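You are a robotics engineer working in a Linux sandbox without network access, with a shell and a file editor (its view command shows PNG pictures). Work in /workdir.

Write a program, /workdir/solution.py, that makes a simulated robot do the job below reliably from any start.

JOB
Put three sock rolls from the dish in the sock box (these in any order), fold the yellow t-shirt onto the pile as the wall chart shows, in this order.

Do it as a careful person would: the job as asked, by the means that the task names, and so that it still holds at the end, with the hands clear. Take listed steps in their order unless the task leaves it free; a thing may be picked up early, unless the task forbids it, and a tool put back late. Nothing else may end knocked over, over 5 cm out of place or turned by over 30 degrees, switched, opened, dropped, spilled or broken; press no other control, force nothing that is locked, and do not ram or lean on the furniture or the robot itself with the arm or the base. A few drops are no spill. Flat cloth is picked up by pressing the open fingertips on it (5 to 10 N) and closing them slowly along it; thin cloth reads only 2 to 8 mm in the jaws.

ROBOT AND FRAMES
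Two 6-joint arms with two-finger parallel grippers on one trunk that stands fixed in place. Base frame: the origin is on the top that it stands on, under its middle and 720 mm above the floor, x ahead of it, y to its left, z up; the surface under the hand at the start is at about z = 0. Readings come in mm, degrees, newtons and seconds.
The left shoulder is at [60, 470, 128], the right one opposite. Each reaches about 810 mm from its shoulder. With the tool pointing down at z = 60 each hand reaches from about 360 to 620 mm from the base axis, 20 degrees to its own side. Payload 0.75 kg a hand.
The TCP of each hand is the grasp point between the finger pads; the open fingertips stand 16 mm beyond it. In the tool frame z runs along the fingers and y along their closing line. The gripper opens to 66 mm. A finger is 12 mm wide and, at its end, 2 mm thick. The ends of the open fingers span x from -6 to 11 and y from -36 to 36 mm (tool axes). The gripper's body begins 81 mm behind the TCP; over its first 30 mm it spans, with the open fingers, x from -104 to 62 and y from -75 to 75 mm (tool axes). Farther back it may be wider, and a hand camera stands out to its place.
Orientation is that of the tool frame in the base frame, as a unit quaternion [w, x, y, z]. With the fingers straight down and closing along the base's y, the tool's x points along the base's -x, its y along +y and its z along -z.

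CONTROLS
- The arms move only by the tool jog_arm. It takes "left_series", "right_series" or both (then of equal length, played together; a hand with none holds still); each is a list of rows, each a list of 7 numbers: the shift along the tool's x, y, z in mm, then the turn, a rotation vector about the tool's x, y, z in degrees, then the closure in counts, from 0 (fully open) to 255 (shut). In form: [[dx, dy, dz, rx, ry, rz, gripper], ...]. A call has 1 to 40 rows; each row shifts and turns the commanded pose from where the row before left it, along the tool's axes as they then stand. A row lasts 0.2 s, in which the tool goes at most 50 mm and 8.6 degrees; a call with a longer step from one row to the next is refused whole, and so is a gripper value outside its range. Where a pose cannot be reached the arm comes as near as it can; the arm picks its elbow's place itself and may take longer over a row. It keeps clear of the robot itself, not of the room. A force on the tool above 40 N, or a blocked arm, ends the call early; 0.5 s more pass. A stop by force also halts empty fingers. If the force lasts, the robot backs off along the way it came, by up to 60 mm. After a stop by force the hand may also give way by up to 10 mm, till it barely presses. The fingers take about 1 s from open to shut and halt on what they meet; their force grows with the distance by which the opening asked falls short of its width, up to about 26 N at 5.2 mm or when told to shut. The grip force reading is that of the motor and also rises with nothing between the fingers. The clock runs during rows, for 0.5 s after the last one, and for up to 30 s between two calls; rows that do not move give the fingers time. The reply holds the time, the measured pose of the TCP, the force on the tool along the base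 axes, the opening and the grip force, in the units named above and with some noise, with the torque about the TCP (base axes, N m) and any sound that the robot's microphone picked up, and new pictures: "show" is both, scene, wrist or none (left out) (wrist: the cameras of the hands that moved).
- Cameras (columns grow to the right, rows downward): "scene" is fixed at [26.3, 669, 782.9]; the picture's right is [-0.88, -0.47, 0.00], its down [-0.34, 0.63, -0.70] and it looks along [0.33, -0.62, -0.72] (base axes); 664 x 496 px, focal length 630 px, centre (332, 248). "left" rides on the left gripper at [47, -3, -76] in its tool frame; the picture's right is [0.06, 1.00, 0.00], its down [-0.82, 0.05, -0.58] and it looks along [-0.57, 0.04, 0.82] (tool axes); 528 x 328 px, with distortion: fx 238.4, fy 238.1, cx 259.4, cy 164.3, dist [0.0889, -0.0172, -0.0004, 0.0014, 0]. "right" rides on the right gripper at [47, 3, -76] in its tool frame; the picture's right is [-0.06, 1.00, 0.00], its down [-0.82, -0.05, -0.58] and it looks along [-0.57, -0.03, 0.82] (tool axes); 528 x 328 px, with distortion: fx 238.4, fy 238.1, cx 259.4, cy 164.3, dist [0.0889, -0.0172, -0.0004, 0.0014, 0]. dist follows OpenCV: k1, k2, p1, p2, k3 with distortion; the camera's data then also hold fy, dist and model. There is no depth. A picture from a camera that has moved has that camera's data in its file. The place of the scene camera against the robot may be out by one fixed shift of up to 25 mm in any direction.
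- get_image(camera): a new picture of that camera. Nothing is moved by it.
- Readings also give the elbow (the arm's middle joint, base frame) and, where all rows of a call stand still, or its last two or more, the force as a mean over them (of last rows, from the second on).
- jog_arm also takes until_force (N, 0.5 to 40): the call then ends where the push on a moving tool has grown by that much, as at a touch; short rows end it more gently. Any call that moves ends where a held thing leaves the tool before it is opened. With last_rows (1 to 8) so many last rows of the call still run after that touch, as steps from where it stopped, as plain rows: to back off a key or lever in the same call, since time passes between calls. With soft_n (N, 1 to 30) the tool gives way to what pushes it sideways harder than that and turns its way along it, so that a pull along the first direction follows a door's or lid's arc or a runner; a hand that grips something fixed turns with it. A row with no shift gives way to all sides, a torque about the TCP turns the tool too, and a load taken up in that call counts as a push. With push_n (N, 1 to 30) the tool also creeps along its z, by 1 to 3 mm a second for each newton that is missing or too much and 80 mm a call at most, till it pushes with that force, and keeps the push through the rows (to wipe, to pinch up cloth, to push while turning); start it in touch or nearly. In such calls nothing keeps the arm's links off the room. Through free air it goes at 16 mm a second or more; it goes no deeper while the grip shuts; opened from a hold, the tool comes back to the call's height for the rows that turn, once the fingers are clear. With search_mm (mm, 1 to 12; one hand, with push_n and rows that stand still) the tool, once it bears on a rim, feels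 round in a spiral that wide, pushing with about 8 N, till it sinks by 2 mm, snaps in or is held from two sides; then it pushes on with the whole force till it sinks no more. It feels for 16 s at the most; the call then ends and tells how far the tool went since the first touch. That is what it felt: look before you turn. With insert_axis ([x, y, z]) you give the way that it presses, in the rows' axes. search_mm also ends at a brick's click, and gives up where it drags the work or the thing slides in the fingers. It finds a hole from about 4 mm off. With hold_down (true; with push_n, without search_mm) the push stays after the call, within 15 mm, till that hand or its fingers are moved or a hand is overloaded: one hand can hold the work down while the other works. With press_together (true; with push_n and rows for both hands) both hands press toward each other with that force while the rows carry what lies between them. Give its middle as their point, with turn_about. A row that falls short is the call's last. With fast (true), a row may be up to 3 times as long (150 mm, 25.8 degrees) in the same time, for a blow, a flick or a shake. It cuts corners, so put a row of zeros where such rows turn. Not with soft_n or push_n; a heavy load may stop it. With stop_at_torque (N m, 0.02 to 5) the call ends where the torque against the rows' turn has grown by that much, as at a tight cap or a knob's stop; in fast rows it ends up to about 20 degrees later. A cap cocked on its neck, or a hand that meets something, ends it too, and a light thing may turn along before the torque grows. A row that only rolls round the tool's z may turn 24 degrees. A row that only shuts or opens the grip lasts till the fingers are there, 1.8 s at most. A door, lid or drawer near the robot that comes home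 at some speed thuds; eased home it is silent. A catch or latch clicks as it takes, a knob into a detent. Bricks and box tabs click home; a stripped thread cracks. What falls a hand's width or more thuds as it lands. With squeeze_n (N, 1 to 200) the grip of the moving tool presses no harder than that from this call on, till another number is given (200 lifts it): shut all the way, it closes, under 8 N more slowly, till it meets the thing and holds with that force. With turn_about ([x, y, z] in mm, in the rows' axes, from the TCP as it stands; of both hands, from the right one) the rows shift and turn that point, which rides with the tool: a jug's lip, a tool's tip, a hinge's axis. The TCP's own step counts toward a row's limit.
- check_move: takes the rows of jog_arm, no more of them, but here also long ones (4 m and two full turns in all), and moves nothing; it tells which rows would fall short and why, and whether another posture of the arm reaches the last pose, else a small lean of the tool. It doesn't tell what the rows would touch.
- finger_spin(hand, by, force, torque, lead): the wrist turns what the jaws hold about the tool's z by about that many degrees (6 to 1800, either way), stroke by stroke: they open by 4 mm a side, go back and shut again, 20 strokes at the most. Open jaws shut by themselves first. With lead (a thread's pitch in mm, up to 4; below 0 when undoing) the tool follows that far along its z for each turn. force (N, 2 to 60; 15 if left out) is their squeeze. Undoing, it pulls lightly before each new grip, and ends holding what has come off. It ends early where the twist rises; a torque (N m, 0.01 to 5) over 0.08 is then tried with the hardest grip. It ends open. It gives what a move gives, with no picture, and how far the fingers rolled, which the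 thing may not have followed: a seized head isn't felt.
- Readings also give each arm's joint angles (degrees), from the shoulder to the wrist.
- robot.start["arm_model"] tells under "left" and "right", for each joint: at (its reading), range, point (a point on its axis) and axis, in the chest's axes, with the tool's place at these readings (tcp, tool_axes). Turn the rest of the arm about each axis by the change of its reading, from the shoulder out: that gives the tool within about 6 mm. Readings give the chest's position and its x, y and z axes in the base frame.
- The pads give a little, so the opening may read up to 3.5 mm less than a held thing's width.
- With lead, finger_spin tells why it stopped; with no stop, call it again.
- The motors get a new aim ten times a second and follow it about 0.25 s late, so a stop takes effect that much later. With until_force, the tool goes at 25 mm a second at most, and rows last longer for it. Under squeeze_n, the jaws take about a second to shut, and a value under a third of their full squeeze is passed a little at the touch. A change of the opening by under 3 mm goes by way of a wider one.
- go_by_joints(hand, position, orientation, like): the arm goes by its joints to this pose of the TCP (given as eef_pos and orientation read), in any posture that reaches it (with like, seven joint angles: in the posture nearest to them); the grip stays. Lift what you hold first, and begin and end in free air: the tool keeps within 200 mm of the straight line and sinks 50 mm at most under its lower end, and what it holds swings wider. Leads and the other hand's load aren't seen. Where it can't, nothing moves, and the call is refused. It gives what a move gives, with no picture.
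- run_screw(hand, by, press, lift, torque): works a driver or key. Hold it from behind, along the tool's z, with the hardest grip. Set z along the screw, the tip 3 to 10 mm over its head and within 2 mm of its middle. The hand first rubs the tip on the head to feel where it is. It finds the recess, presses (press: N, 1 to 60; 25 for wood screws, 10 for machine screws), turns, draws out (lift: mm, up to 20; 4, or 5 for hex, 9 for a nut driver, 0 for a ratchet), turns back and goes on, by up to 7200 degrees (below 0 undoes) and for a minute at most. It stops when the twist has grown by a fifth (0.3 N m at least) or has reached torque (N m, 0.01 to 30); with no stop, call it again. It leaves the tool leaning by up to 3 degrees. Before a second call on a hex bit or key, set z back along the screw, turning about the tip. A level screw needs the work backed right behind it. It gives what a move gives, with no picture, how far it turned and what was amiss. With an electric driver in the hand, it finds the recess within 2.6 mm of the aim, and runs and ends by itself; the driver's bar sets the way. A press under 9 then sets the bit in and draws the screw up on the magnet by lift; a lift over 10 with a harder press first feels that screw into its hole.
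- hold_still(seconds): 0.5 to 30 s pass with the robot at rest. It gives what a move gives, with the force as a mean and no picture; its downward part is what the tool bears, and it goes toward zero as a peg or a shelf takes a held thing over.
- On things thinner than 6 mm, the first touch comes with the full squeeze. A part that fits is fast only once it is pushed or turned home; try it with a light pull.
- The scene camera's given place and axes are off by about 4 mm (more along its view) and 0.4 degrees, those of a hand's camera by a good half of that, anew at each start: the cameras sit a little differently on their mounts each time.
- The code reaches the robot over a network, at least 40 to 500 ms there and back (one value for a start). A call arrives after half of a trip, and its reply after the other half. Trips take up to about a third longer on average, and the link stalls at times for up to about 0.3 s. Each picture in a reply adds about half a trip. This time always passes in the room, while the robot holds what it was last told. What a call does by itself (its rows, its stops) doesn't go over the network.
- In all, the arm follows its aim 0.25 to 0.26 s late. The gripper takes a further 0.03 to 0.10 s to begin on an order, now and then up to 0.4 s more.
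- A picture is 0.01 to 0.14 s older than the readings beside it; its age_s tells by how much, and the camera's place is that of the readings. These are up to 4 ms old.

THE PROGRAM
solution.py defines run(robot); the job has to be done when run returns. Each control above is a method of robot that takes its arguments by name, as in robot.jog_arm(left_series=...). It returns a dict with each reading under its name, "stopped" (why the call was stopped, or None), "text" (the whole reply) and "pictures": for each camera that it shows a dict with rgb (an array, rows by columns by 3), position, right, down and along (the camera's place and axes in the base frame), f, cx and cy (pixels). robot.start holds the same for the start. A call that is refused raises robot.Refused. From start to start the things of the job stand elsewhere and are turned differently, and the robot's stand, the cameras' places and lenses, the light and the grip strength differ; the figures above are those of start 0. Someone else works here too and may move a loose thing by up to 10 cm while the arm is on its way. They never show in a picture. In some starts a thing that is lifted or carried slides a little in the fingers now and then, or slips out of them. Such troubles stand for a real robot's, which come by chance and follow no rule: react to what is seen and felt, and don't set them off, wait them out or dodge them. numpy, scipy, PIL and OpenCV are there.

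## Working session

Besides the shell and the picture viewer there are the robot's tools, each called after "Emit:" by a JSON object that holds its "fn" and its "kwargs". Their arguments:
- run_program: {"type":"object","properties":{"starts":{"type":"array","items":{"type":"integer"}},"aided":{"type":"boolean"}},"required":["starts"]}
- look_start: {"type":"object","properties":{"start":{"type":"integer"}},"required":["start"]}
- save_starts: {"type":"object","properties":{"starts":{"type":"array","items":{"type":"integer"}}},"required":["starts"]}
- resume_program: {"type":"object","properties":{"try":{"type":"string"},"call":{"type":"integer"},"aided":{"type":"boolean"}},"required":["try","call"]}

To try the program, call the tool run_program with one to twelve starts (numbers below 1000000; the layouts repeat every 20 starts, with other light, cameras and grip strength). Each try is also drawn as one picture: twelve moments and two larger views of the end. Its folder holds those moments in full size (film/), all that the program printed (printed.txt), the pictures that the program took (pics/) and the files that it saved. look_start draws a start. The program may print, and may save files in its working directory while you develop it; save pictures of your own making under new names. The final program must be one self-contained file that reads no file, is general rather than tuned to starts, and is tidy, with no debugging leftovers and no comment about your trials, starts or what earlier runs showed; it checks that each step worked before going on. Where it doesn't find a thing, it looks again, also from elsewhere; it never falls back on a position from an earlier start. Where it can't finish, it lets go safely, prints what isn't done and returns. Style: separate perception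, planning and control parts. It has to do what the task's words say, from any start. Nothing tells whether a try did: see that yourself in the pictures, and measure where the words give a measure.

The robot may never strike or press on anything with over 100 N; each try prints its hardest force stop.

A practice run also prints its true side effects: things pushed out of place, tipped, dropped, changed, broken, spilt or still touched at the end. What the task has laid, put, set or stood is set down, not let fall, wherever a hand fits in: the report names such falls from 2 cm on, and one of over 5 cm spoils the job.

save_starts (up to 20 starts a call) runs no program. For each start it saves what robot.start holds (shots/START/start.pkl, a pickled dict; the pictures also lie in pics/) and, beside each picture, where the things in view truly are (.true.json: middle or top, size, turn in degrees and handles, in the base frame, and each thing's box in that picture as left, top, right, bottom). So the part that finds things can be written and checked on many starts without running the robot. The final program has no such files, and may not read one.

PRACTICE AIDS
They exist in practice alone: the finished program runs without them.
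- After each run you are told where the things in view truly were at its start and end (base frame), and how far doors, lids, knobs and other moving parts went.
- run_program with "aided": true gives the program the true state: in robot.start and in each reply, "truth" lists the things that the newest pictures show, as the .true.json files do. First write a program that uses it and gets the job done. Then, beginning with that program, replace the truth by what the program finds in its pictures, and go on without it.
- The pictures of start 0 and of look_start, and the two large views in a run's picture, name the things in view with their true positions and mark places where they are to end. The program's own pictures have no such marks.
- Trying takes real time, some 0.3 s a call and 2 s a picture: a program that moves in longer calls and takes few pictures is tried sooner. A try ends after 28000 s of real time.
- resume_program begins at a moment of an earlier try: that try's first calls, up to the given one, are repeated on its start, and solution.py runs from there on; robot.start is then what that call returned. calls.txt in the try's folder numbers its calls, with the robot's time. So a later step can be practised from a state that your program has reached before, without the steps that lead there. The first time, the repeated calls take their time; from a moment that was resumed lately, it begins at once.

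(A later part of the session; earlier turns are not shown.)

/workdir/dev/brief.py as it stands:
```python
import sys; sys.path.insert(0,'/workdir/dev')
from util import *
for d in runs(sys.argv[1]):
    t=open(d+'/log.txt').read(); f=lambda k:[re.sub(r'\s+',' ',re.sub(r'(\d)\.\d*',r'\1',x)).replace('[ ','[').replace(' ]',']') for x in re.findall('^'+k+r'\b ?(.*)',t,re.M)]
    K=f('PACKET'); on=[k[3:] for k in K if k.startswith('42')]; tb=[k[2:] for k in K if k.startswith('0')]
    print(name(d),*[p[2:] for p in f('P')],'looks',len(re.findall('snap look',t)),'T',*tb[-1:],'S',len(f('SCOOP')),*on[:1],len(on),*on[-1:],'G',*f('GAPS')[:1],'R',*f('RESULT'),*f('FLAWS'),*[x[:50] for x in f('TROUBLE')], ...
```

Emit:
{"fn": "run_program", "kwargs": {"starts": [1520,1541,1563,1584,1606,1629,1651,1672,1693,1716,1738,1742], "aided": true}}

```text
start 1520: the program ran to its end; ended at 481 s after 238 calls; force stops 0; side effects: none; picture: runs/031_start1520/film.png
truly, at the start (base frame, mm): sock roll middle [462.0, 398.0, 22.0], turned -106.0 degrees; sock box top [284.0, 294.0, 4.0], turned -88.0 degrees; sock roll middle [439.0, 255.0, 22.0], turned -92.0 degrees; sock roll middle [451.0, 327.0, 22.0], turned -99.0 degrees; small yellow t-shirt middle [288.0, -51.0, 32.0], its own corners (two of the hem, then the upper outer ends) [[209.0, -55.0, 1.0], [281.0, -47.0, 1.0], [337.0, -149.0, 1.0], [233.0, 26.0, 1.0]], the middle of its top edge [372.0, -73.0, 5.0], 21% lying open; folded pink t-shirt middle [382.0, -460.0, 31.0], turned -102.0 degrees; folded blue t-shirt middle [389.0, -473.0, 10.0], turned -105.0 degrees; sock box middle [284.0, 294.0, 28.0], turned -88.0 degrees; dish middle [451.0, 327.0, 8.0], turned -99.0 degrees
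truly, at the end (base frame, mm): sock roll middle [283.0, 238.0, 22.0], turned -88.0 degrees; sock box top [284.0, 294.0, 4.0], turned -88.0 degrees; sock roll middle [279.0, 293.0, 22.0], turned -88.0 degrees; sock roll middle [278.0, 349.0, 22.0], turned -88.0 degrees; small yellow t-shirt middle [369.0, -467.0, 55.0], its own corners (two of the hem, then the upper outer ends) [[441.0, -461.0, 53.0], [434.0, -514.0, 54.0], [378.0, -480.0, 49.0], [426.0, -466.0, 54.0]], the middle of its top edge [484.0, -483.0, 43.0], 31% lying open; folded pink t-shirt middle [379.0, -472.0, 31.0], turned -101.0 degrees; folded blue t-shirt middle [389.0, -475.0, 10.0], turned -105.0 degrees

start 1541: the program ran to its end; ended at 575 s after 291 calls; force stops 0; side effects: none; picture: runs/031_start1541/film.png
truly, at the start (base frame, mm): sock roll middle [456.0, 254.0, 22.0], turned -73.0 degrees; sock box top [271.0, 333.0, 4.0], turned -93.0 degrees; sock roll middle [432.0, 396.0, 22.0], turned -87.0 degrees; sock roll middle [444.0, 325.0, 22.0], turned -80.0 degrees; small yellow t-shirt middle [288.0, -51.0, 32.0], its own corners (two of the hem, then the upper outer ends) [[209.0, -55.0, 1.0], [281.0, -47.0, 1.0], [337.0, -149.0, 1.0], [233.0, 26.0, 1.0]], the middle of its top edge [372.0, -73.0, 5.0], 21% lying open; folded pink t-shirt middle [399.0, -445.0, 31.0], turned -72.0 degrees; folded blue t-shirt middle [412.0, -445.0, 10.0], turned -75.0 degrees; sock box middle [271.0, 333.0, 28.0], turned -93.0 degrees; dish middle [444.0, 325.0, 8.0], turned -80.0 degrees
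truly, at the end (base frame, mm): sock roll middle [265.0, 281.0, 22.0], turned -93.0 degrees; sock box top [272.0, 333.0, 4.0], turned -93.0 degrees; sock roll middle [270.0, 334.0, 22.0], turned -93.0 degrees; sock roll middle [270.0, 388.0, 22.0], turned -93.0 degrees; small yellow t-shirt middle [389.0, -447.0, 54.0], its own corners (two of the hem, then the upper outer ends) [[453.0, -422.0, 58.0], [460.0, -472.0, 52.0], [463.0, -463.0, 59.0], [385.0, -445.0, 47.0]], the middle of its top edge [498.0, -407.0, 43.0], 30% lying open; folded pink t-shirt middle [399.0, -445.0, 31.0], turned -72.0 degrees; folded blue t-shirt middle [412.0, -445.0, 10.0], turned -75.0 degrees

start 1563: the program ran to its end; ended at 650 s after 284 calls; force stops 0; side effects: none; picture: runs/031_start1563/film.png
truly, at the start (base frame, mm): sock roll middle [466.0, 246.0, 22.0], turned -82.0 degrees; sock box top [277.0, 336.0, 4.0], turned -96.0 degrees; sock roll middle [463.0, 390.0, 22.0], turned -96.0 degrees; sock roll middle [464.0, 318.0, 22.0], turned -89.0 degrees; small yellow t-shirt middle [288.0, -51.0, 32.0], its own corners (two of the hem, then the upper outer ends) [[209.0, -55.0, 1.0], [281.0, -47.0, 1.0], [337.0, -149.0, 1.0], [233.0, 26.0, 1.0]], the middle of its top edge [372.0, -73.0, 5.0], 21% lying open; folded pink t-shirt middle [420.0, -439.0, 31.0], turned -95.0 degrees; folded blue t-shirt middle [430.0, -453.0, 10.0], turned -98.0 degrees; sock box middle [277.0, 336.0, 28.0], turned -96.0 degrees; dish middle [464.0, 318.0, 8.0], turned -89.0 degrees
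truly, at the end (base frame, mm): sock roll middle [265.0, 281.0, 22.0], turned -96.0 degrees; sock box top [277.0, 336.0, 4.0], turned -96.0 degrees; sock roll middle [270.0, 337.0, 22.0], turned -96.0 degrees; sock roll middle [275.0, 389.0, 22.0], turned -95.0 degrees; small yellow t-shirt middle [404.0, -440.0, 53.0], its own corners (two of the hem, then the upper outer ends) [[483.0, -402.0, 48.0], [466.0, -463.0, 52.0], [415.0, -526.0, 51.0], [433.0, -478.0, 64.0]], the middle of its top edge [522.0, -445.0, 43.0], 30% lying open; folded pink t-shirt middle [421.0, -443.0, 31.0], turned -94.0 degrees; folded blue t-shirt middle [430.0, -453.0, 10.0], turned -98.0 degrees

start 1584: the program ran to its end; ended at 517 s after 265 calls; force stops 0; side effects: none; picture: runs/031_start1584/film.png
truly, at the start (base frame, mm): sock roll middle [455.0, 398.0, 22.0], turned -90.0 degrees; sock box top [272.0, 305.0, 4.0], turned -75.0 degrees; sock roll middle [464.0, 327.0, 22.0], turned -83.0 degrees; sock roll middle [473.0, 256.0, 22.0], turned -76.0 degrees; small yellow t-shirt middle [288.0, -51.0, 32.0], its own corners (two of the hem, then the upper outer ends) [[209.0, -55.0, 1.0], [281.0, -47.0, 1.0], [337.0, -149.0, 1.0], [233.0, 26.0, 1.0]], the middle of its top edge [372.0, -73.0, 5.0], 21% lying open; folded pink t-shirt middle [357.0, -435.0, 31.0], turned -104.0 degrees; folded blue t-shirt middle [365.0, -447.0, 10.0], turned -107.0 degrees; sock box middle [272.0, 305.0, 28.0], turned -75.0 degrees; dish middle [464.0, 327.0, 8.0], turned -83.0 degrees
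truly, at the end (base frame, mm): sock roll middle [283.0, 249.0, 22.0], turned -75.0 degrees; sock box top [272.0, 305.0, 4.0], turned -75.0 degrees; sock roll middle [268.0, 302.0, 22.0], turned -75.0 degrees; sock roll middle [257.0, 355.0, 22.0], turned -75.0 degrees; small yellow t-shirt middle [347.0, -437.0, 55.0], its own corners (two of the hem, then the upper outer ends) [[400.0, -418.0, 53.0], [397.0, -479.0, 50.0], [368.0, -486.0, 57.0], [384.0, -408.0, 51.0]], the middle of its top edge [463.0, -461.0, 43.0], 30% lying open; folded pink t-shirt middle [357.0, -439.0, 31.0], turned -103.0 degrees; folded blue t-shirt middle [365.0, -447.0, 10.0], turned -107.0 degrees

start 1606: the program ran to its end; ended at 489 s after 251 calls; force stops 0; side effects: none; picture: runs/031_start1606/film.png
truly, at the start (base frame, mm): sock roll middle [442.0, 262.0, 22.0], turned -93.0 degrees; sock box top [285.0, 340.0, 4.0], turned -90.0 degrees; sock roll middle [454.0, 333.0, 22.0], turned -100.0 degrees; sock roll middle [467.0, 404.0, 22.0], turned -107.0 degrees; small yellow t-shirt middle [288.0, -51.0, 32.0], its own corners (two of the hem, then the upper outer ends) [[209.0, -55.0, 1.0], [281.0, -47.0, 1.0], [337.0, -149.0, 1.0], [233.0, 26.0, 1.0]], the middle of its top edge [372.0, -73.0, 5.0], 21% lying open; folded pink t-shirt middle [431.0, -452.0, 31.0], turned -83.0 degrees; folded blue t-shirt middle [444.0, -454.0, 10.0], turned -85.0 degrees; sock box middle [285.0, 340.0, 28.0], turned -90.0 degrees; dish middle [454.0, 333.0, 8.0], turned -100.0 degrees
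truly, at the end (base frame, mm): sock roll middle [280.0, 286.0, 22.0], turned -90.0 degrees; sock box top [285.0, 340.0, 4.0], turned -90.0 degrees; sock roll middle [281.0, 339.0, 22.0], turned -90.0 degrees; sock roll middle [282.0, 393.0, 22.0], turned -90.0 degrees; small yellow t-shirt middle [420.0, -461.0, 53.0], its own corners (two of the hem, then the upper outer ends) [[495.0, -407.0, 48.0], [480.0, -514.0, 54.0], [481.0, -530.0, 57.0], [453.0, -474.0, 46.0]], the middle of its top edge [531.0, -428.0, 43.0], 31% lying open; folded pink t-shirt middle [433.0, -462.0, 31.0], turned -81.0 degrees; folded blue t-shirt middle [445.0, -455.0, 10.0], turned -85.0 degrees

start 1629: the program ran to its end; ended at 860 s after 424 calls; force stops 0; side effects: none; picture: runs/031_start1629/film.png
truly, at the start (base frame, mm): sock roll middle [467.0, 389.0, 22.0], turned -105.0 degrees; sock box top [280.0, 319.0, 4.0], turned -86.0 degrees; sock roll middle [449.0, 247.0, 22.0], turned -91.0 degrees; sock roll middle [458.0, 318.0, 22.0], turned -98.0 degrees; small yellow t-shirt middle [288.0, -51.0, 32.0], its own corners (two of the hem, then the upper outer ends) [[209.0, -55.0, 1.0], [281.0, -47.0, 1.0], [337.0, -149.0, 1.0], [233.0, 26.0, 1.0]], the middle of its top edge [372.0, -73.0, 5.0], 21% lying open; folded pink t-shirt middle [383.0, -457.0, 31.0], turned -106.0 degrees; folded blue t-shirt middle [390.0, -468.0, 10.0], turned -108.0 degrees; sock box middle [280.0, 319.0, 28.0], turned -86.0 degrees; dish middle [458.0, 318.0, 8.0], turned -98.0 degrees
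truly, at the end (base frame, mm): sock roll middle [281.0, 261.0, 22.0], turned -86.0 degrees; sock box top [280.0, 319.0, 4.0], turned -86.0 degrees; sock roll middle [277.0, 317.0, 22.0], turned -86.0 degrees; sock roll middle [273.0, 372.0, 22.0], turned -86.0 degrees; small yellow t-shirt middle [367.0, -448.0, 52.0], its own corners (two of the hem, then the upper outer ends) [[449.0, -451.0, 51.0], [419.0, -516.0, 53.0], [376.0, -476.0, 55.0], [345.0, -362.0, 36.0]], the middle of its top edge [485.0, -470.0, 43.0], 30% lying open; folded pink t-shirt middle [380.0, -474.0, 31.0], turned -101.0 degrees; folded blue t-shirt middle [389.0, -471.0, 10.0], turned -107.0 degrees

start 1651: the program ran to its end; ended at 485 s after 250 calls; force stops 0; side effects: none; picture: runs/031_start1651/film.png
truly, at the start (base frame, mm): sock roll middle [429.0, 328.0, 22.0], turned -93.0 degrees; sock box top [285.0, 333.0, 4.0], turned -88.0 degrees; sock roll middle [425.0, 257.0, 22.0], turned -86.0 degrees; sock roll middle [432.0, 400.0, 22.0], turned -100.0 degrees; small yellow t-shirt middle [288.0, -51.0, 32.0], its own corners (two of the hem, then the upper outer ends) [[209.0, -55.0, 1.0], [281.0, -47.0, 1.0], [337.0, -149.0, 1.0], [233.0, 26.0, 1.0]], the middle of its top edge [372.0, -73.0, 5.0], 21% lying open; folded pink t-shirt middle [301.0, -461.0, 31.0], turned -76.0 degrees; folded blue t-shirt middle [314.0, -460.0, 10.0], turned -79.0 degrees; sock box middle [285.0, 333.0, 28.0], turned -88.0 degrees; dish middle [429.0, 328.0, 8.0], turned -93.0 degrees
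truly, at the end (base frame, mm): sock roll middle [283.0, 276.0, 22.0], turned -88.0 degrees; sock box top [285.0, 333.0, 4.0], turned -88.0 degrees; sock roll middle [283.0, 333.0, 22.0], turned -88.0 degrees; sock roll middle [281.0, 386.0, 22.0], turned -89.0 degrees; small yellow t-shirt middle [287.0, -466.0, 50.0], its own corners (two of the hem, then the upper outer ends) [[328.0, -399.0, 52.0], [352.0, -488.0, 49.0], [321.0, -517.0, 53.0], [328.0, -467.0, 61.0]], the middle of its top edge [406.0, -440.0, 43.0], 32% lying open; folded pink t-shirt middle [309.0, -480.0, 31.0], turned -70.0 degrees; folded blue t-shirt middle [315.0, -463.0, 10.0], turned -78.0 degrees

start 1672: the program ran to its end; ended at 572 s after 287 calls; force stops 0; side effects: none; picture: runs/031_start1672/film.png
truly, at the start (base frame, mm): sock roll middle [471.0, 398.0, 22.0], turned -102.0 degrees; sock box top [284.0, 339.0, 4.0], turned -91.0 degrees; sock roll middle [465.0, 326.0, 22.0], turned -95.0 degrees; sock roll middle [459.0, 254.0, 22.0], turned -88.0 degrees; small yellow t-shirt middle [288.0, -51.0, 32.0], its own corners (two of the hem, then the upper outer ends) [[209.0, -55.0, 1.0], [281.0, -47.0, 1.0], [337.0, -149.0, 1.0], [233.0, 26.0, 1.0]], the middle of its top edge [372.0, -73.0, 5.0], 21% lying open; folded pink t-shirt middle [369.0, -439.0, 31.0], turned -107.0 degrees; folded blue t-shirt middle [376.0, -449.0, 10.0], turned -109.0 degrees; sock box middle [284.0, 339.0, 28.0], turned -91.0 degrees; dish middle [465.0, 326.0, 8.0], turned -95.0 degrees
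truly, at the end (base frame, mm): sock roll middle [277.0, 283.0, 22.0], turned -91.0 degrees; sock box top [284.0, 339.0, 4.0], turned -91.0 degrees; sock roll middle [280.0, 338.0, 22.0], turned -91.0 degrees; sock roll middle [281.0, 391.0, 22.0], turned -91.0 degrees; small yellow t-shirt middle [348.0, -440.0, 51.0], its own corners (two of the hem, then the upper outer ends) [[422.0, -408.0, 49.0], [397.0, -465.0, 53.0], [369.0, -522.0, 52.0], [382.0, -473.0, 63.0]], the middle of its top edge [466.0, -468.0, 43.0], 30% lying open; folded pink t-shirt middle [366.0, -456.0, 31.0], turned -102.0 degrees; folded blue t-shirt middle [375.0, -452.0, 10.0], turned -109.0 degrees

start 1693: the program ran to its end; ended at 399 s after 203 calls; force stops 0; side effects: none; picture: runs/031_start1693/film.png
truly, at the start (base frame, mm): sock roll middle [430.0, 248.0, 22.0], turned -84.0 degrees; sock box top [284.0, 287.0, 4.0], turned -88.0 degrees; sock roll middle [431.0, 320.0, 22.0], turned -91.0 degrees; sock roll middle [432.0, 392.0, 22.0], turned -98.0 degrees; small yellow t-shirt middle [282.0, -69.0, 32.0], its own corners (two of the hem, then the upper outer ends) [[361.0, -65.0, 1.0], [289.0, -73.0, 1.0], [233.0, 29.0, 1.0], [337.0, -146.0, 1.0]], the middle of its top edge [198.0, -47.0, 5.0], 20% lying open; folded pink t-shirt middle [432.0, -445.0, 31.0], turned -89.0 degrees; folded blue t-shirt middle [443.0, -453.0, 10.0], turned -92.0 degrees; sock box middle [284.0, 287.0, 28.0], turned -88.0 degrees; dish middle [431.0, 320.0, 8.0], turned -91.0 degrees
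truly, at the end (base frame, mm): sock roll middle [282.0, 233.0, 22.0], turned -89.0 degrees; sock box top [284.0, 287.0, 4.0], turned -88.0 degrees; sock roll middle [282.0, 289.0, 22.0], turned -89.0 degrees; sock roll middle [278.0, 341.0, 22.0], turned -88.0 degrees; small yellow t-shirt middle [413.0, -446.0, 55.0], its own corners (two of the hem, then the upper outer ends) [[466.0, -421.0, 54.0], [467.0, -454.0, 55.0], [425.0, -514.0, 51.0], [446.0, -408.0, 51.0]], the middle of its top edge [535.0, -439.0, 43.0], 30% lying open; folded pink t-shirt middle [432.0, -445.0, 31.0], turned -89.0 degrees; folded blue t-shirt middle [443.0, -453.0, 10.0], turned -92.0 degrees

start 1716: the program ran to its end; ended at 535 s after 268 calls; force stops 0; side effects: none; picture: runs/031_start1716/film.png
truly, at the start (base frame, mm): sock roll middle [443.0, 257.0, 22.0], turned -87.0 degrees; sock box top [279.0, 288.0, 4.0], turned -79.0 degrees; sock roll middle [448.0, 329.0, 22.0], turned -94.0 degrees; sock roll middle [452.0, 401.0, 22.0], turned -101.0 degrees; small yellow t-shirt middle [288.0, -51.0, 32.0], its own corners (two of the hem, then the upper outer ends) [[209.0, -55.0, 1.0], [281.0, -47.0, 1.0], [337.0, -149.0, 1.0], [233.0, 26.0, 1.0]], the middle of its top edge [372.0, -73.0, 5.0], 21% lying open; folded pink t-shirt middle [387.0, -443.0, 31.0], turned -80.0 degrees; folded blue t-shirt middle [400.0, -442.0, 10.0], turned -82.0 degrees; sock box middle [279.0, 288.0, 28.0], turned -79.0 degrees; dish middle [448.0, 329.0, 8.0], turned -94.0 degrees
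truly, at the end (base frame, mm): sock roll middle [285.0, 232.0, 22.0], turned -79.0 degrees; sock box top [279.0, 288.0, 4.0], turned -79.0 degrees; sock roll middle [276.0, 285.0, 22.0], turned -79.0 degrees; sock roll middle [264.0, 341.0, 22.0], turned -79.0 degrees; small yellow t-shirt middle [376.0, -442.0, 54.0], its own corners (two of the hem, then the upper outer ends) [[438.0, -388.0, 49.0], [432.0, -460.0, 50.0], [390.0, -445.0, 57.0], [403.0, -387.0, 59.0]], the middle of its top edge [489.0, -416.0, 43.0], 29% lying open; folded pink t-shirt middle [391.0, -461.0, 31.0], turned -77.0 degrees; folded blue t-shirt middle [401.0, -445.0, 10.0], turned -82.0 degrees

start 1738: the program ran to its end; ended at 607 s after 301 calls; force stops 0; side effects: none; picture: runs/031_start1738/film.png
truly, at the start (base frame, mm): sock roll middle [431.0, 331.0, 22.0], turned -95.0 degrees; sock box top [274.0, 325.0, 4.0], turned -86.0 degrees; sock roll middle [425.0, 259.0, 22.0], turned -88.0 degrees; sock roll middle [437.0, 403.0, 22.0], turned -102.0 degrees; small yellow t-shirt middle [288.0, -51.0, 32.0], its own corners (two of the hem, then the upper outer ends) [[209.0, -55.0, 1.0], [281.0, -47.0, 1.0], [337.0, -149.0, 1.0], [233.0, 26.0, 1.0]], the middle of its top edge [372.0, -73.0, 5.0], 21% lying open; folded pink t-shirt middle [440.0, -449.0, 31.0], turned -94.0 degrees; folded blue t-shirt middle [449.0, -461.0, 10.0], turned -96.0 degrees; sock box middle [274.0, 325.0, 28.0], turned -86.0 degrees; dish middle [431.0, 331.0, 8.0], turned -95.0 degrees
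truly, at the end (base frame, mm): sock roll middle [272.0, 266.0, 22.0], turned -85.0 degrees; sock box top [274.0, 325.0, 4.0], turned -86.0 degrees; sock roll middle [273.0, 323.0, 22.0], turned -86.0 degrees; sock roll middle [264.0, 375.0, 22.0], turned -86.0 degrees; small yellow t-shirt middle [428.0, -443.0, 54.0], its own corners (two of the hem, then the upper outer ends) [[501.0, -422.0, 61.0], [474.0, -480.0, 58.0], [470.0, -457.0, 53.0], [456.0, -373.0, 48.0]], the middle of its top edge [542.0, -458.0, 43.0], 29% lying open; folded pink t-shirt middle [440.0, -463.0, 31.0], turned -93.0 degrees; folded blue t-shirt middle [449.0, -463.0, 10.0], turned -96.0 degrees

start 1742: the program ran to its end; ended at 396 s after 211 calls; force stops 0; side effects: none; picture: runs/031_start1742/film.png
truly, at the start (base frame, mm): sock roll middle [430.0, 243.0, 22.0], turned -92.0 degrees; sock box top [285.0, 340.0, 4.0], turned -90.0 degrees; sock roll middle [442.0, 314.0, 22.0], turned -99.0 degrees; sock roll middle [454.0, 385.0, 22.0], turned -106.0 degrees; small yellow t-shirt middle [282.0, -69.0, 32.0], its own corners (two of the hem, then the upper outer ends) [[361.0, -65.0, 1.0], [289.0, -73.0, 1.0], [233.0, 29.0, 1.0], [337.0, -146.0, 1.0]], the middle of its top edge [198.0, -47.0, 5.0], 20% lying open; folded pink t-shirt middle [282.0, -434.0, 31.0], turned -93.0 degrees; folded blue t-shirt middle [287.0, -448.0, 10.0], turned -97.0 degrees; sock box middle [285.0, 340.0, 28.0], turned -90.0 degrees; dish middle [442.0, 314.0, 8.0], turned -99.0 degrees
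truly, at the end (base frame, mm): sock roll middle [281.0, 287.0, 22.0], turned -90.0 degrees; sock box top [285.0, 340.0, 4.0], turned -90.0 degrees; sock roll middle [280.0, 341.0, 22.0], turned -90.0 degrees; sock roll middle [280.0, 396.0, 22.0], turned -90.0 degrees; small yellow t-shirt middle [277.0, -436.0, 54.0], its own corners (two of the hem, then the upper outer ends) [[336.0, -413.0, 54.0], [317.0, -496.0, 60.0], [331.0, -450.0, 49.0], [283.0, -403.0, 48.0]], the middle of its top edge [398.0, -447.0, 43.0], 30% lying open; folded pink t-shirt middle [282.0, -437.0, 31.0], turned -92.0 degrees; folded blue t-shirt middle [287.0, -448.0, 10.0], turned -97.0 degrees
```

```bash
cd /workdir && python3 dev/brief.py '031_*'
```

```text
031s1520 looks 9 T [221 191 10 98 41 23 3 0] S 1 [219 200 10 97 41 25 3 0] 2 [219 200 10 97 34 25 3 -2] G R [0 -4 5 0] []
031s1541 looks 12 T [223 187 15 95 42 25 2 10] S 1 [218 195 15 94 40 24 2 10] 2 [218 195 15 95 33 24 2 12] G R [5 2 -2 0] []
031s1563 looks 11 T [223 185 13 97 43 29 2 6] S 1 [224 192 10 97 43 27 3 6] 4 [226 191 14 97 34 26 3 8] G R [-2 -1 0 0] []
031s1584 looks 11 T [226 182 13 97 30 24 3 -2] S 1 [221 187 8 98 35 26 3 0] 1 [221 187 8 98 35 26 3 0] G R [1 -2 2 0] []
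031s1606 looks 9 T [216 192 9 98 37 25 1 12] S 1 [217 202 8 96 35 23 3 12] 3 [218 204 11 95 34 24 3 14] G R [-0 -6 4 0] []
031s1629 looks 19 T [219 188 14 95 46 26 2 12] S 1 [216 196 14 95 41 25 3 14] 3 [216 196 11 95 29 22 3 18] G R [0 0 0 208] ['its collar is not in the middle on top'] []
031s1651 looks 9 T [231 200 10 95 37 21 3 -12] S 1 [230 193 11 96 34 20 3 0] 3 [230 194 11 96 28 19 3 0] G R [0 -4 2 0] []
031s1672 looks 11 T [228 188 13 96 36 20 3 -2] S 1 [221 189 9 98 42 18 3 -2] 4 [226 188 13 97 26 16 3 0] G R [-4 -5 4 0] []
031s1693 looks 6 T [228 178 12 98 43 26 3 2] S 1 [224 184 9 97 40 25 2 4] 2 [227 183 10 97 31 24 2 4] G R [-3 -1 0 0] []
031s1716 looks 11 T [221 191 16 95 43 30 2 6] S 1 [219 195 13 96 40 26 2 8] 2 [221 195 14 96 34 26 2 10] G R [3 -1 0 0] []
031s1738 looks 13 T [222 182 11 97 42 26 2 14] S 1 [217 184 8 98 42 25 2 2] 3 [219 184 9 98 32 25 3 0] G R [2 1 -3 0] []
031s1742 looks 6 T [224 187 10 97 40 27 3 0] S 1 [218 194 8 96 42 27 3 2] 3 [219 192 8 96 34 25 3 6] G R [7 -3 -3 0] []
```

```bash
cd /workdir && python3 dev/stages2.py '031_*' 8 x 2>/dev/null; cat dev/true.py; python3 dev/true.py '031_*'
```

```text
"""true.py runs: the report's rectangle of the yellow shirt against the pink one"""
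import sys; sys.path.insert(0,'/workdir/dev')
from util import *
for d in runs(sys.argv[1]):
    L=load(d); T={}
    for r in L:
        for t in r.get('truth') or []: T[t['name']]=t
    y=T['small yellow t-shirt']; p=T['folded pink t-shirt']; a=np.radians(p['yaw']+90)
    R=np.array([[np.cos(a),np.sin(a)],[-np.sin(a),np.cos(a)]]); C=(np.array(y['corners'])[:,:2]-p['centre'][:2])@R.T
    e=[C[1]-C[0],C[2]-C[1],C[3]-C[2],C[0]-C[3]]; e.sort(key=lambda v:-abs(v[0]))
    K=re.findall(r'^PACKET (.*)',open(d+'/log.txt').read(),re.M); Rr=re.findall(r'^RESULT (.*)',open(d+'/log.txt').read(),re.M)
    if K: print(name(d),np.array([np.linalg.norm(v) for v in e]).round(),C.round().astype(int).tolist(),y['lies_open'],K[-1][4:24],Rr[-1:] )
031s1520 [209. 200. 183. 181.] [[-115, 94], [-102, -89], [98, -75], [94, 106]] 0.31  [219.3 200.1  10.3  ['[ 0.6 -4.8  5.   0. ]']
031s1541 [212. 196. 187. 193.] [[92, 103], [-104, 102], [-113, -84], [99, -90]] 0.3  [218.4 195.7  15.6  ['[ 5.1  2.7 -2.3  0. ]']
031s1563 [213. 209. 184. 183.] [[-115, 100], [-111, -84], [98, -90], [98, 93]] 0.3  [226.  191.3  14.3  ['[-2.5 -1.8  0.7  0. ]']
031s1584 [216. 208. 186. 187.] [[-115, 94], [-109, -93], [107, -84], [93, 101]] 0.3  [221.5 187.8   8.3  ['[ 1.2 -2.7  2.1  0. ]']
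031s1606 [218. 200. 190. 189.] [[85, 113], [-115, 101], [-114, -88], [103, -76]] 0.31  [218.9 204.4  11.   ['[-0.5 -6.5  4.2  0. ]']
031s1629 [219. 192. 193. 171.] [[-98, 126], [-119, -66], [101, -62], [94, 109]] 0.3  [216.9 196.6  11.7  ['[  0.3   0.    0.1 208. ]']
031s1651 [211. 210. 209. 199.] [[104, 113], [-105, 133], [-120, -75], [90, -85]] 0.32  [230.1 194.9  11.2  ['[ 0.7 -4.3  2.3  0. ]']
031s1672 [211. 208. 186. 197.] [[-123, 114], [-113, -72], [94, -83], [87, 114]] 0.3  [226.3 188.6  13.3  ['[-4.8 -5.5  4.6  0. ]']
031s1693 [220. 213. 182. 173.] [[95, 98], [-118, 88], [-121, -85], [100, -84]] 0.3  [227.3 183.7  10.6  ['[-3.8 -1.8  0.6  0. ]']
031s1716 [197. 197. 194. 184.] [[101, 111], [-96, 126], [-107, -68], [90, -72]] 0.29  [221.7 195.   14.2  ['[ 3.5 -1.6  0.7  0. ]']
031s1738 [210. 208. 187. 183.] [[-103, 119], [-115, -68], [95, -78], [104, 105]] 0.29  [219.8 184.5   9.9  ['[ 2.2  1.6 -3.2  0. ]']
031s1742 [212. 210. 191. 179.] [[-100, 106], [-103, -86], [108, -96], [109, 83]] 0.3  [219.2 192.9   8.1  ['[ 7.  -3.9 -3.5  0. ]']
```

View /workdir/tmp/m.png

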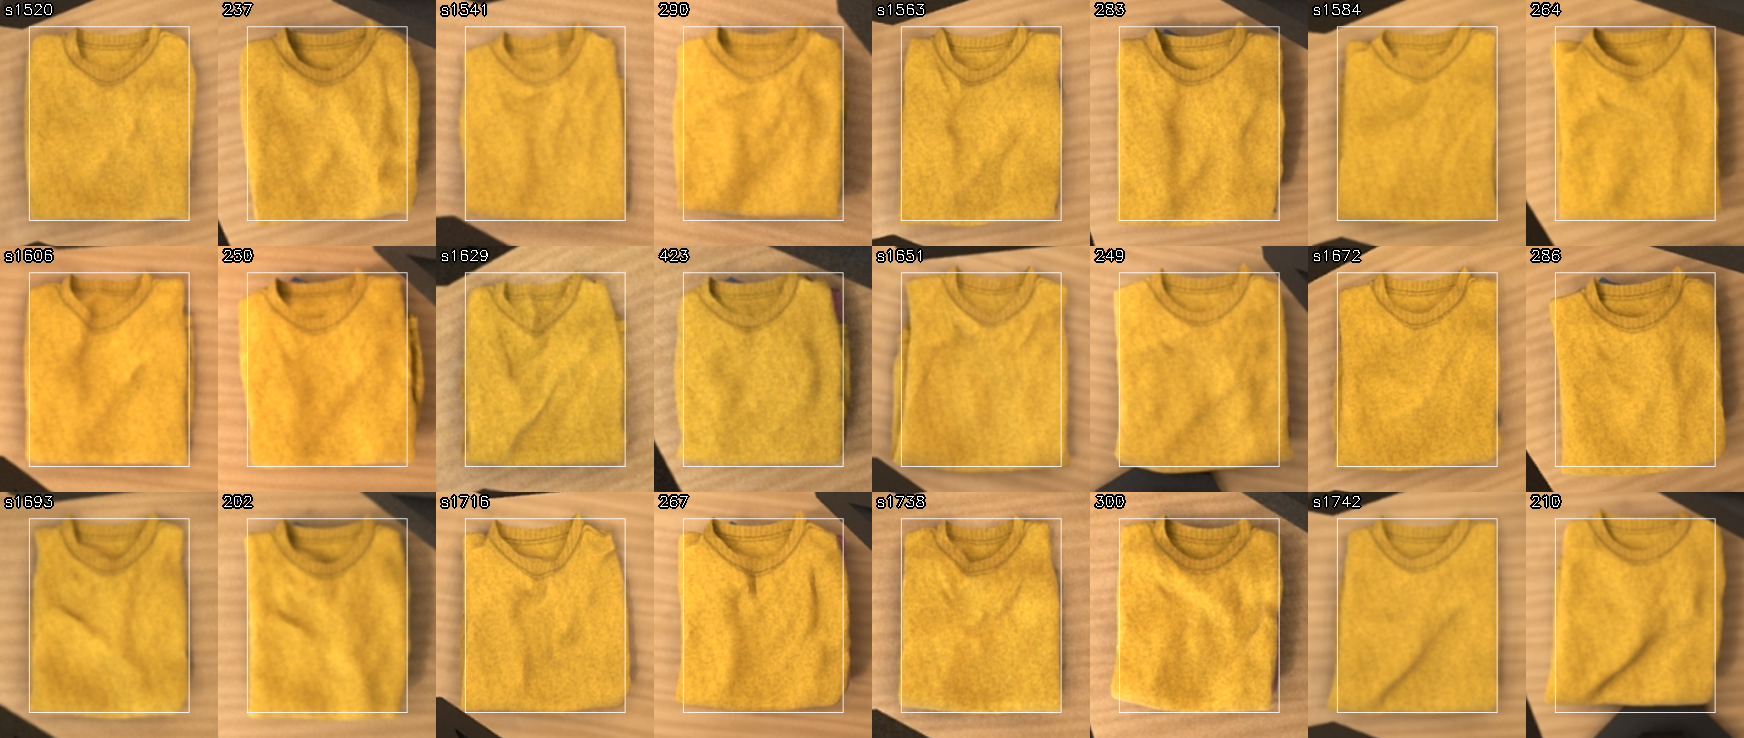

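View /workdir/runs/031_start1651/film.png

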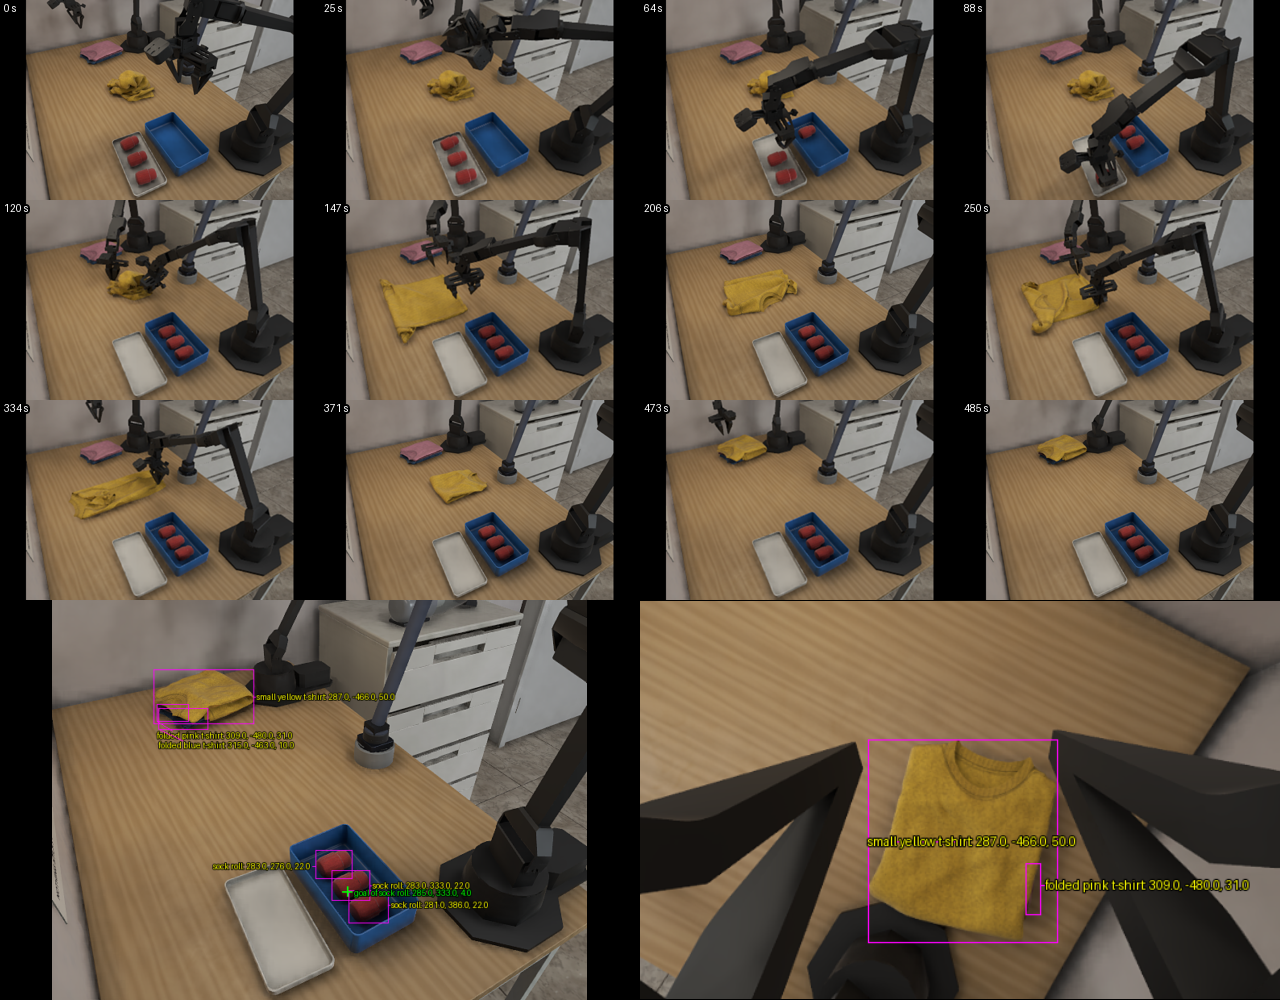

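```bash
cd /workdir && for d in runs/02[789]_*; do echo $d; grep -E "^(C|P|RESULT) " $d/log.txt; done; cat dev/x12.py; cat dev/util.py; grep -n "scoop\|stack\|SCOOP" runs/031_start1651/log.txt runs/031_start1716/log.txt runs/031_start1693/log.txt | sed 's/| l[^|]*//' | cut -c6-200
```

```text
runs/027_start779
C (10, 50, -15) z 50 collar,fold corner [[86.0, -46.0, 47.0], [-96.0, -31.0, 51.0]] left [107. 136.]
C (15, 95, -15) z 93 collar,fold corner [[87.0, -46.0, 94.0], [-95.0, -33.0, 96.0]] left [ 84. 104.]
C (25, 125, -15) z 122 collar,fold corner [[103.0, -34.0, 90.0], [-96.0, -32.0, 116.0]] left [50. 88.]
C (25, 125, 15) z 123 collar,fold corner [[73.0, -61.0, 105.0], [-81.0, -55.0, 113.0]] left [50. 84.]
C (50, 125, 45) z 121 collar,fold corner [[66.0, -59.0, 81.0], [-65.0, -60.0, 83.0]] left [ 75. 101.]
C (50, 125, 75) z 124 collar,fold corner [[67.0, -58.0, 82.0], [-62.0, -59.0, 83.0]] left [ 72. 103.]
C (55, 150, 45) z 147 collar,fold corner [[67.0, -62.0, 111.0], [-68.0, -57.0, 105.0]] left [42. 87.]
C (100, 80, 30) z 82 collar,fold corner [[66.0, -58.0, 43.0], [-76.0, -52.0, 47.0]] left [ 92. 121.]
C (120, 26, 10) z 27 collar,fold corner [[91.0, -35.0, 9.0], [-96.0, -37.0, 29.0]] left [114. 142.]
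runs/028_start779
C 0 z 62 collar,fold corner [[86.0, -49.0, 44.0], [-97.0, -32.0, 60.0]] left [106. 131.] [405.0, -439.0, 31.0]
C 0 z 96 collar,fold corner [[83.0, -55.0, 80.0], [-89.0, -45.0, 91.0]] left [ 88. 105.] [405.0, -439.0, 31.0]
C 0 z 105 collar,fold corner [[84.0, -51.0, 85.0], [-90.0, -39.0, 92.0]] left [ 88. 120.] [405.0, -439.0, 31.0]
C 0 z 95 collar,fold corner [[80.0, -42.0, 64.0], [-95.0, -29.0, 79.0]] left [136. 149.] [407.0, -442.0, 31.0]
C 0 z 77 collar,fold corner [[92.0, -32.0, 49.0], [-99.0, -24.0, 68.0]] left [146. 157.] [407.0, -442.0, 31.0]
C 20 z 63 collar,fold corner [[93.0, -24.0, 43.0], [-103.0, -18.0, 68.0]] left [152. 166.] [407.0, -442.0, 31.0]
RESULT [ 2.9 -1.1 -2.2  0. ]
runs/029_start779
C -26 z 77 collar,fold corner [[115.0, -27.0, 54.0], [-99.0, -19.0, 77.0]] left [ 84. 117.] [405.0, -439.0, 31.0]
C -26 z 100 collar,fold corner [[114.0, -26.0, 73.0], [-100.0, -20.0, 100.0]] left [70. 96.] [405.0, -439.0, 31.0]
C -26 z 109 collar,fold corner [[92.0, -44.0, 107.0], [-99.0, -16.0, 117.0]] left [ 85. 116.] [405.0, -439.0, 31.0]
C -26 z 101 collar,fold corner [[90.0, -37.0, 92.0], [-98.0, -15.0, 107.0]] left [137. 138.] [406.0, -440.0, 31.0]
C -10 z 75 collar,fold corner [[89.0, -32.0, 53.0], [-99.0, -19.0, 79.0]] left [152. 156.] [406.0, -440.0, 31.0]
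C 22 z 62 collar,fold corner [[95.0, -21.0, 44.0], [-104.0, -16.0, 66.0]] left [155. 166.] [406.0, -440.0, 31.0]
RESULT [ 1.2  0.4 -0.5  0. ]
def run(robot):
    c=-26; P.update(grip=-2,curl=c,watch=1,path=[(265,80,c),(225,102,c),(125,112,c),(45,104,c),(14,80,-10),(0,66,22)])
    job=restore(robot,'022_start779'); job.look(); F=find_oblong(job.cloth,0)[0].frame
    packet,pile=job.inspect(F,0),job.find_pile(); job.stack(packet,pile)
    packet=job.inspect(pile.frame,PILE_TOP); tucked_corner(packet)
    log("RESULT", np.array([*pile.frame.local(packet.frame.origin), wrap(packet.frame.yaw - pile.frame.yaw), packet.bare])); snap('end')
import pickle,numpy as np,cv2,glob,re,json,sys
sys.path.insert(0,'/workdir')
from scipy.spatial.transform import Rotation as Rot
np.set_printoptions(precision=1,suppress=True,linewidth=220)
class Pic(dict):
    def __getitem__(s,k):
        v=dict.__getitem__(s,k)
        return cv2.imdecode(v,1) if k=='rgb' and v.ndim<3 else v
def load(d):
    L=[]
    with open(d+'/log.pkl','rb') as f:
        while True:
            try: L.append(pickle.load(f))
            except Exception: break
    for r in L: r['pictures']={c:Pic(p) for c,p in (r.get('pictures') or {}).items()}
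    return L
def runs(pats): return [g for pat in pats.split(',') for g in sorted(glob.glob('/workdir/runs/'+pat))]
def name(d): return d.split('/')[-1].replace('_start','s')
def truth0(d):
    s=int(d.split('start')[-1])%20; T={}
    for f in glob.glob(f'/workdir/shots/{s}/pics/*.true.json'):
        for t in json.load(open(f))['things']: T[(t['name'],str(t.get('centre')))]=t
    return list(T.values())
def q2R(q): return Rot.from_quat([q[1],q[2],q[3],q[0]]).as_matrix()
def camR(p): return np.array([p['right'],p['down'],p['along']]).T
def D(p): return np.array(p.get('dist',np.zeros(5)),float)
def project(p,P):
    c=(np.asarray(P,float)-p['position'])@camR(p); z=np.maximum(c[...,2],1e-3); x=c[...,0]/z; y=c[...,1]/z
    k1,k2,p1,p2,k3=D(p); r2=np.minimum(x*x+y*y,3); g=1+k1*r2+k2*r2*r2
    xd=x*g+2*p1*x*y+p2*(r2+2*x*x); yd=y*g+p1*(r2+2*y*y)+2*p2*x*y
    uv=np.stack([xd*p['f']+p['cx'],yd*p.get('fy',p['f'])+p['cy']],-1); uv[(c[...,2]<1)|(r2>=3)]=-1e4
    return uv
def top(p,x0=-50,x1=750,y0=-650,y1=650,res=2,z=0):
    X,Y=np.meshgrid(np.arange(x1,x0,-res),np.arange(y1,y0,-res),indexing='ij')
    uv=project(p,np.stack([X,Y,X*0+z],-1)).astype(np.float32)
    return cv2.remap(p['rgb'][...,::-1],uv[...,0],uv[...,1],cv2.INTER_CUBIC)
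def view(S,r,h,arm=None):
    hand=S.Hand(h,1 if h=='left' else -1,r)
    if arm is None: arm=hand.arm; arm.offsets=r.get('offsets',{}).get(h,np.zeros(6))
    return S.View(r['pictures'][h],arm,hand.joints,hand.width)
def fixed(r,h):
    """picture with calibrated camera place"""
    from kin import fk,ik
    p=Pic(r['pictures'][h])
    if h=='scene' or 'offsets' not in r: return p
    q=ik(h,np.array(r[h+'_eef_pos']),q2R(r[h+'_orientation'])); P0,R0=fk(h,q); P1,R1=fk(h,q+r['offsets'][h]); M=R1@R0.T
    p['position']=P1+M@(p['position']-P0)
    for k in('right','down','along'): p[k]=M@p[k]
    return p
def arms_of(S,d):
    st=pickle.load(open(d+'/state.pkl','rb')); A={}
    for h,s,v in zip(('left','right'),(1,-1),st['arms']):
        a=A[h]=S.Arm(s); a.offsets,a.camera_error,a.table_tint=v[:6],v[6:12],v[12:]
    return A
def looks(S,d):
    """(n, [left,right] views, truth) for each overview look"""
    L=load(d); A=arms_of(S,d)
    for i,r in enumerate(L):
        if re.match('snap look',r['tag']) and 'left' in L[i-2]['pictures'] and 'right' in L[i-1]['pictures']:
            T=[t for q in L[i-2:i+1] for t in q.get('truth') or [] if 'yellow' in t['name']]
            yield r['n'],[view(S,L[i-2],'left',A['left']),view(S,L[i-1],'right',A['right'])],T and T[-1],r['tag']
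031_start1651/log.txt:247:192 fold_and_stack.fold_in_half r20 t360.6 real1873  | r [ 183 -142   28] e[ 1 -1 -2] F[0 2 2] w3.6
031_start1651/log.txt:257:199 fold_and_stack.find_pile r10 t373.4 real1929  | r [ 419 -391  437] e[-1  2  0] F[0 0 3] w64.0
031_start1651/log.txt:258:200 fold_and_stack.find_pile img  
031_start1651/log.txt:259:201 fold_and_stack.find_pile r5 t375.2 real1932  | r [ 350 -427  338] e[ 0  3 -1] F[4 0 5] w64.0
031_start1651/log.txt:260:202 fold_and_stack.find_pile img  
031_start1651/log.txt:271:210 fold_and_stack.inspect r12 t401.9 real2094  | r [262 -25 304] e[-4  5 -2] F[ 0 -1  2] w64.0
031_start1651/log.txt:272:211 fold_and_stack.inspect img  
031_start1651/log.txt:273:212 fold_and_stack.inspect r3 t403.2 real2096  | r [255  52 281] e[-5  6 -3] F[ -4 -10  -7] w64.0
031_start1651/log.txt:274:213 fold_and_stack.inspect img  
031_start1651/log.txt:275:214 fold_and_stack.inspect r3 t404.6 real2098  | r [260  -5 298] e[-4  6 -4] F[4 7 4] w64.0
031_start1651/log.txt:276:215 fold_and_stack.inspect img  
031_start1651/log.txt:279:216 fold_and_stack.find_pile r13 t408.3 real2103  | r [ 417 -390  439] e[-3  3  2] F[ 2  1 -3] w64.0
031_start1651/log.txt:280:217 fold_and_stack.find_pile img  
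031_start1651/log.txt:281:218 fold_and_stack.find_pile r5 t410.1 real2106  | r [ 348 -426  341] e[-2  4  1] F[ 4 -1  4] w64.0
031_start1651/log.txt:282:219 fold_and_stack.find_pile img  
031_start1651/log.txt:285:221 scoop.settle r4 t417.3 real2113  | r [ 294 -153   37] e[1 1 0] F[1 0 3] w42.0
031_start1651/log.txt:286:222 grip_side.scoop r7 t419.3 real2132  | r [ 293 -150    6] e[0 1 2] F[1 0 4] w42.0
031_start1651/log.txt:287:223 scoop.press r3 t420.5 real2145  | r [ 293 -150    5] e[0 1 4] F[ 0 -1 12] w42.4
031_start1651/log.txt:288:224 grip_side.scoop r9 t422.9 real2178  | r [ 292 -138    6] e[3 3 5] F[0 0 9] w8.0
031_start1651/log.txt:289:225 stack.grip_side r2 t423.8 real2190  | r [ 292 -138   18] e[ 0  0 -2] F[ 4  4 -4] w6.8
031_start1651/log.txt:290:SCOOP 6.8 [  1.  -71.9]
031_start1651/log.txt:291:226 fold_and_stack.stack r34 t431.5 real2262  | r [ 319 -534   71] e[-1  3  5] F[ 5 -2  0] w6.4
031_start1651/log.txt:292:227 stack.withdraw r7 t433.5 real2276  | r [ 322 -546  139] e[-1  4  3] F[ 1  0 -4] w28.0
031_start1716/log.txt:281:218 fold_and_stack.fold_in_half r20 t431.6 real2340  | r [ 187 -140   29] e[ 2 -2 -1] F[2 1 3] w3.2
031_start1716/log.txt:291:225 fold_and_stack.find_pile r10 t444.9 real2370  | r [ 417 -392  438] e[-3  2  2] F[0 1 2] w65.0
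031_start1716/log.txt:292:226 fold_and_stack.find_pile img  
031_start1716/log.txt:293:227 fold_and_stack.find_pile r4 t446.7 real2372  | r [ 434 -402  341] e[-3  2  2] F[6 1 5] w65.0
031_start1716/log.txt:294:228 fold_and_stack.find_pile img  
031_start1716/log.txt:305:236 fold_and_stack.inspect r12 t473.4 real2458  | r [321 -20 307] e[-4  5  1] F[2 1 3] w65.0
031_start1716/log.txt:306:237 fold_and_stack.inspect img  
031_start1716/log.txt:307:238 fold_and_stack.inspect r3 t474.8 real2460  | r [322  42 288] e[-4  4 -2] F[ -6 -12  -8] w65.0
031_start1716/log.txt:308:239 fold_and_stack.inspect img  
031_start1716/log.txt:309:240 fold_and_stack.inspect r3 t476.2 real2462  | r [322   0 302] e[-4  5 -1] F[7 8 5] w65.0
031_start1716/log.txt:310:241 fold_and_stack.inspect img  
031_start1716/log.txt:313:242 fold_and_stack.find_pile r12 t479.8 real2466  | r [ 417 -389  440] e[-3  4  3] F[4 3 5] w65.0
031_start1716/log.txt:314:243 fold_and_stack.find_pile img  
031_start1716/log.txt:315:244 fold_and_stack.find_pile r4 t481.5 real2469  | r [ 435 -401  344] e[-2  4  5] F[ 6 -1  4] w65.0
031_start1716/log.txt:316:245 fold_and_stack.find_pile img  
031_start1716/log.txt:319:247 scoop.settle r4 t488.4 real2476  | r [ 339 -144   37] e[0 0 0] F[1 2 2] w42.2
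031_start1716/log.txt:320:248 grip_side.scoop r7 t490.4 real2486  | r [ 339 -142    7] e[1 0 3] F[-1 -2 15] w42.2
031_start1716/log.txt:321:249 scoop.press r3 t491.6 real2494  | r [ 339 -142    7] e[1 0 2] F[-1 -2 13] w42.2
031_start1716/log.txt:322:250 grip_side.scoop r9 t494.0 real2512  | r [ 338 -130    8] e[2 2 3] F[2 0 7] w6.8
031_start1716/log.txt:323:251 stack.grip_side r2 t495.0 real2523  | r [ 339 -131   18] e[ 1 -1 -2] F[ 5  4 -3] w6.5
031_start1716/log.txt:324:SCOOP 6.5 [  1.6 -68.3]
031_start1716/log.txt:325:252 fold_and_stack.stack r32 t502.1 real2582  | r [ 404 -513   68] e[0 1 2] F[-6  3 -1] w6.1
031_start1716/log.txt:326:253 stack.withdraw r8 t504.4 real2594  | r [ 405 -524  137] e[-1  2  1] F[-1  0 -6] w28.3
031_start1693/log.txt:193:153 fold_and_stack.fold_in_half r20 t290.8 real960  | r [ 181 -139   28] e[ 0  2 -2] F[0 1 4] w3.3
031_start1693/log.txt:203:160 fold_and_stack.find_pile r10 t304.9 real1045  | r [ 417 -391  436] e[-3  2 -1] F[0 1 3] w64.8
031_start1693/log.txt:204:161 fold_and_stack.find_pile img  
031_start1693/log.txt:205:162 fold_and_stack.find_pile r4 t306.8 real1048  | r [ 475 -407  338] e[-5  3 -1] F[1 0 3] w64.8
031_start1693/log.txt:206:163 fold_and_stack.find_pile img  
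031_start1693/log.txt:217:171 fold_and_stack.inspect r13 t335.0 real1262  | r [419 -20 305] e[0 2 0] F[-1 -2  1] w64.8
031_start1693/log.txt:218:172 fold_and_stack.inspect img  
031_start1693/log.txt:219:173 fold_and_stack.inspect r3 t336.7 real1265  | r [426  32 293] e[-1  2  0] F[-7 -8 -5] w64.8
031_start1693/log.txt:220:174 fold_and_stack.inspect img  
031_start1693/log.txt:221:175 fold_and_stack.inspect r3 t338.4 real1267  | r [421   1 300] e[-1  4 -2] F[ 0  0 -3] w64.8
031_start1693/log.txt:222:176 fold_and_stack.inspect img  
031_start1693/log.txt:225:177 fold_and_stack.find_pile r12 t342.2 real1272  | r [ 418 -393  436] e[-2  1  0] F[5 0 4] w64.8
031_start1693/log.txt:226:178 fold_and_stack.find_pile img  
031_start1693/log.txt:227:179 fold_and_stack.find_pile r5 t344.3 real1275  | r [ 477 -409  341] e[-2  1  2] F[0 0 3] w64.8
031_start1693/log.txt:228:180 fold_and_stack.find_pile img  
031_start1693/log.txt:231:182 scoop.settle r4 t351.4 real1282  | r [ 411 -139   37] e[1 0 0] F[1 1 3] w41.4
031_start1693/log.txt:232:183 grip_side.scoop r7 t353.6 real1305  | r [ 410 -137    5] e[0 0 2] F[1 0 4] w41.4
031_start1693/log.txt:233:184 scoop.press r3 t354.9 real1327  | r [ 410 -137    4] e[1 1 4] F[ 1 -1  9] w41.4
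031_start1693/log.txt:234:185 grip_side.scoop r9 t357.4 real1382  | r [ 411 -124    5] e[2 3 4] F[4 1 9] w6.9
031_start1693/log.txt:235:186 stack.grip_side r2 t358.6 real1406  | r [ 411 -124   18] e[ 0  0 -2] F[ 6  4 -3] w6.3
031_start1693/log.txt:236:SCOOP 6.3 [ -0.5 -61.1]
031_start1693/log.txt:237:187 fold_and_stack.stack r32 t365.8 real1556  | r [ 429 -512   65] e[-4  1 -1] F[-7  3 -1] w4.8
031_start1693/log.txt:238:188 stack.withdraw r7 t368.0 real1588  | r [ 430 -524  135] e[-4  1 -1] F[ 0  0 -5] w28.5
```

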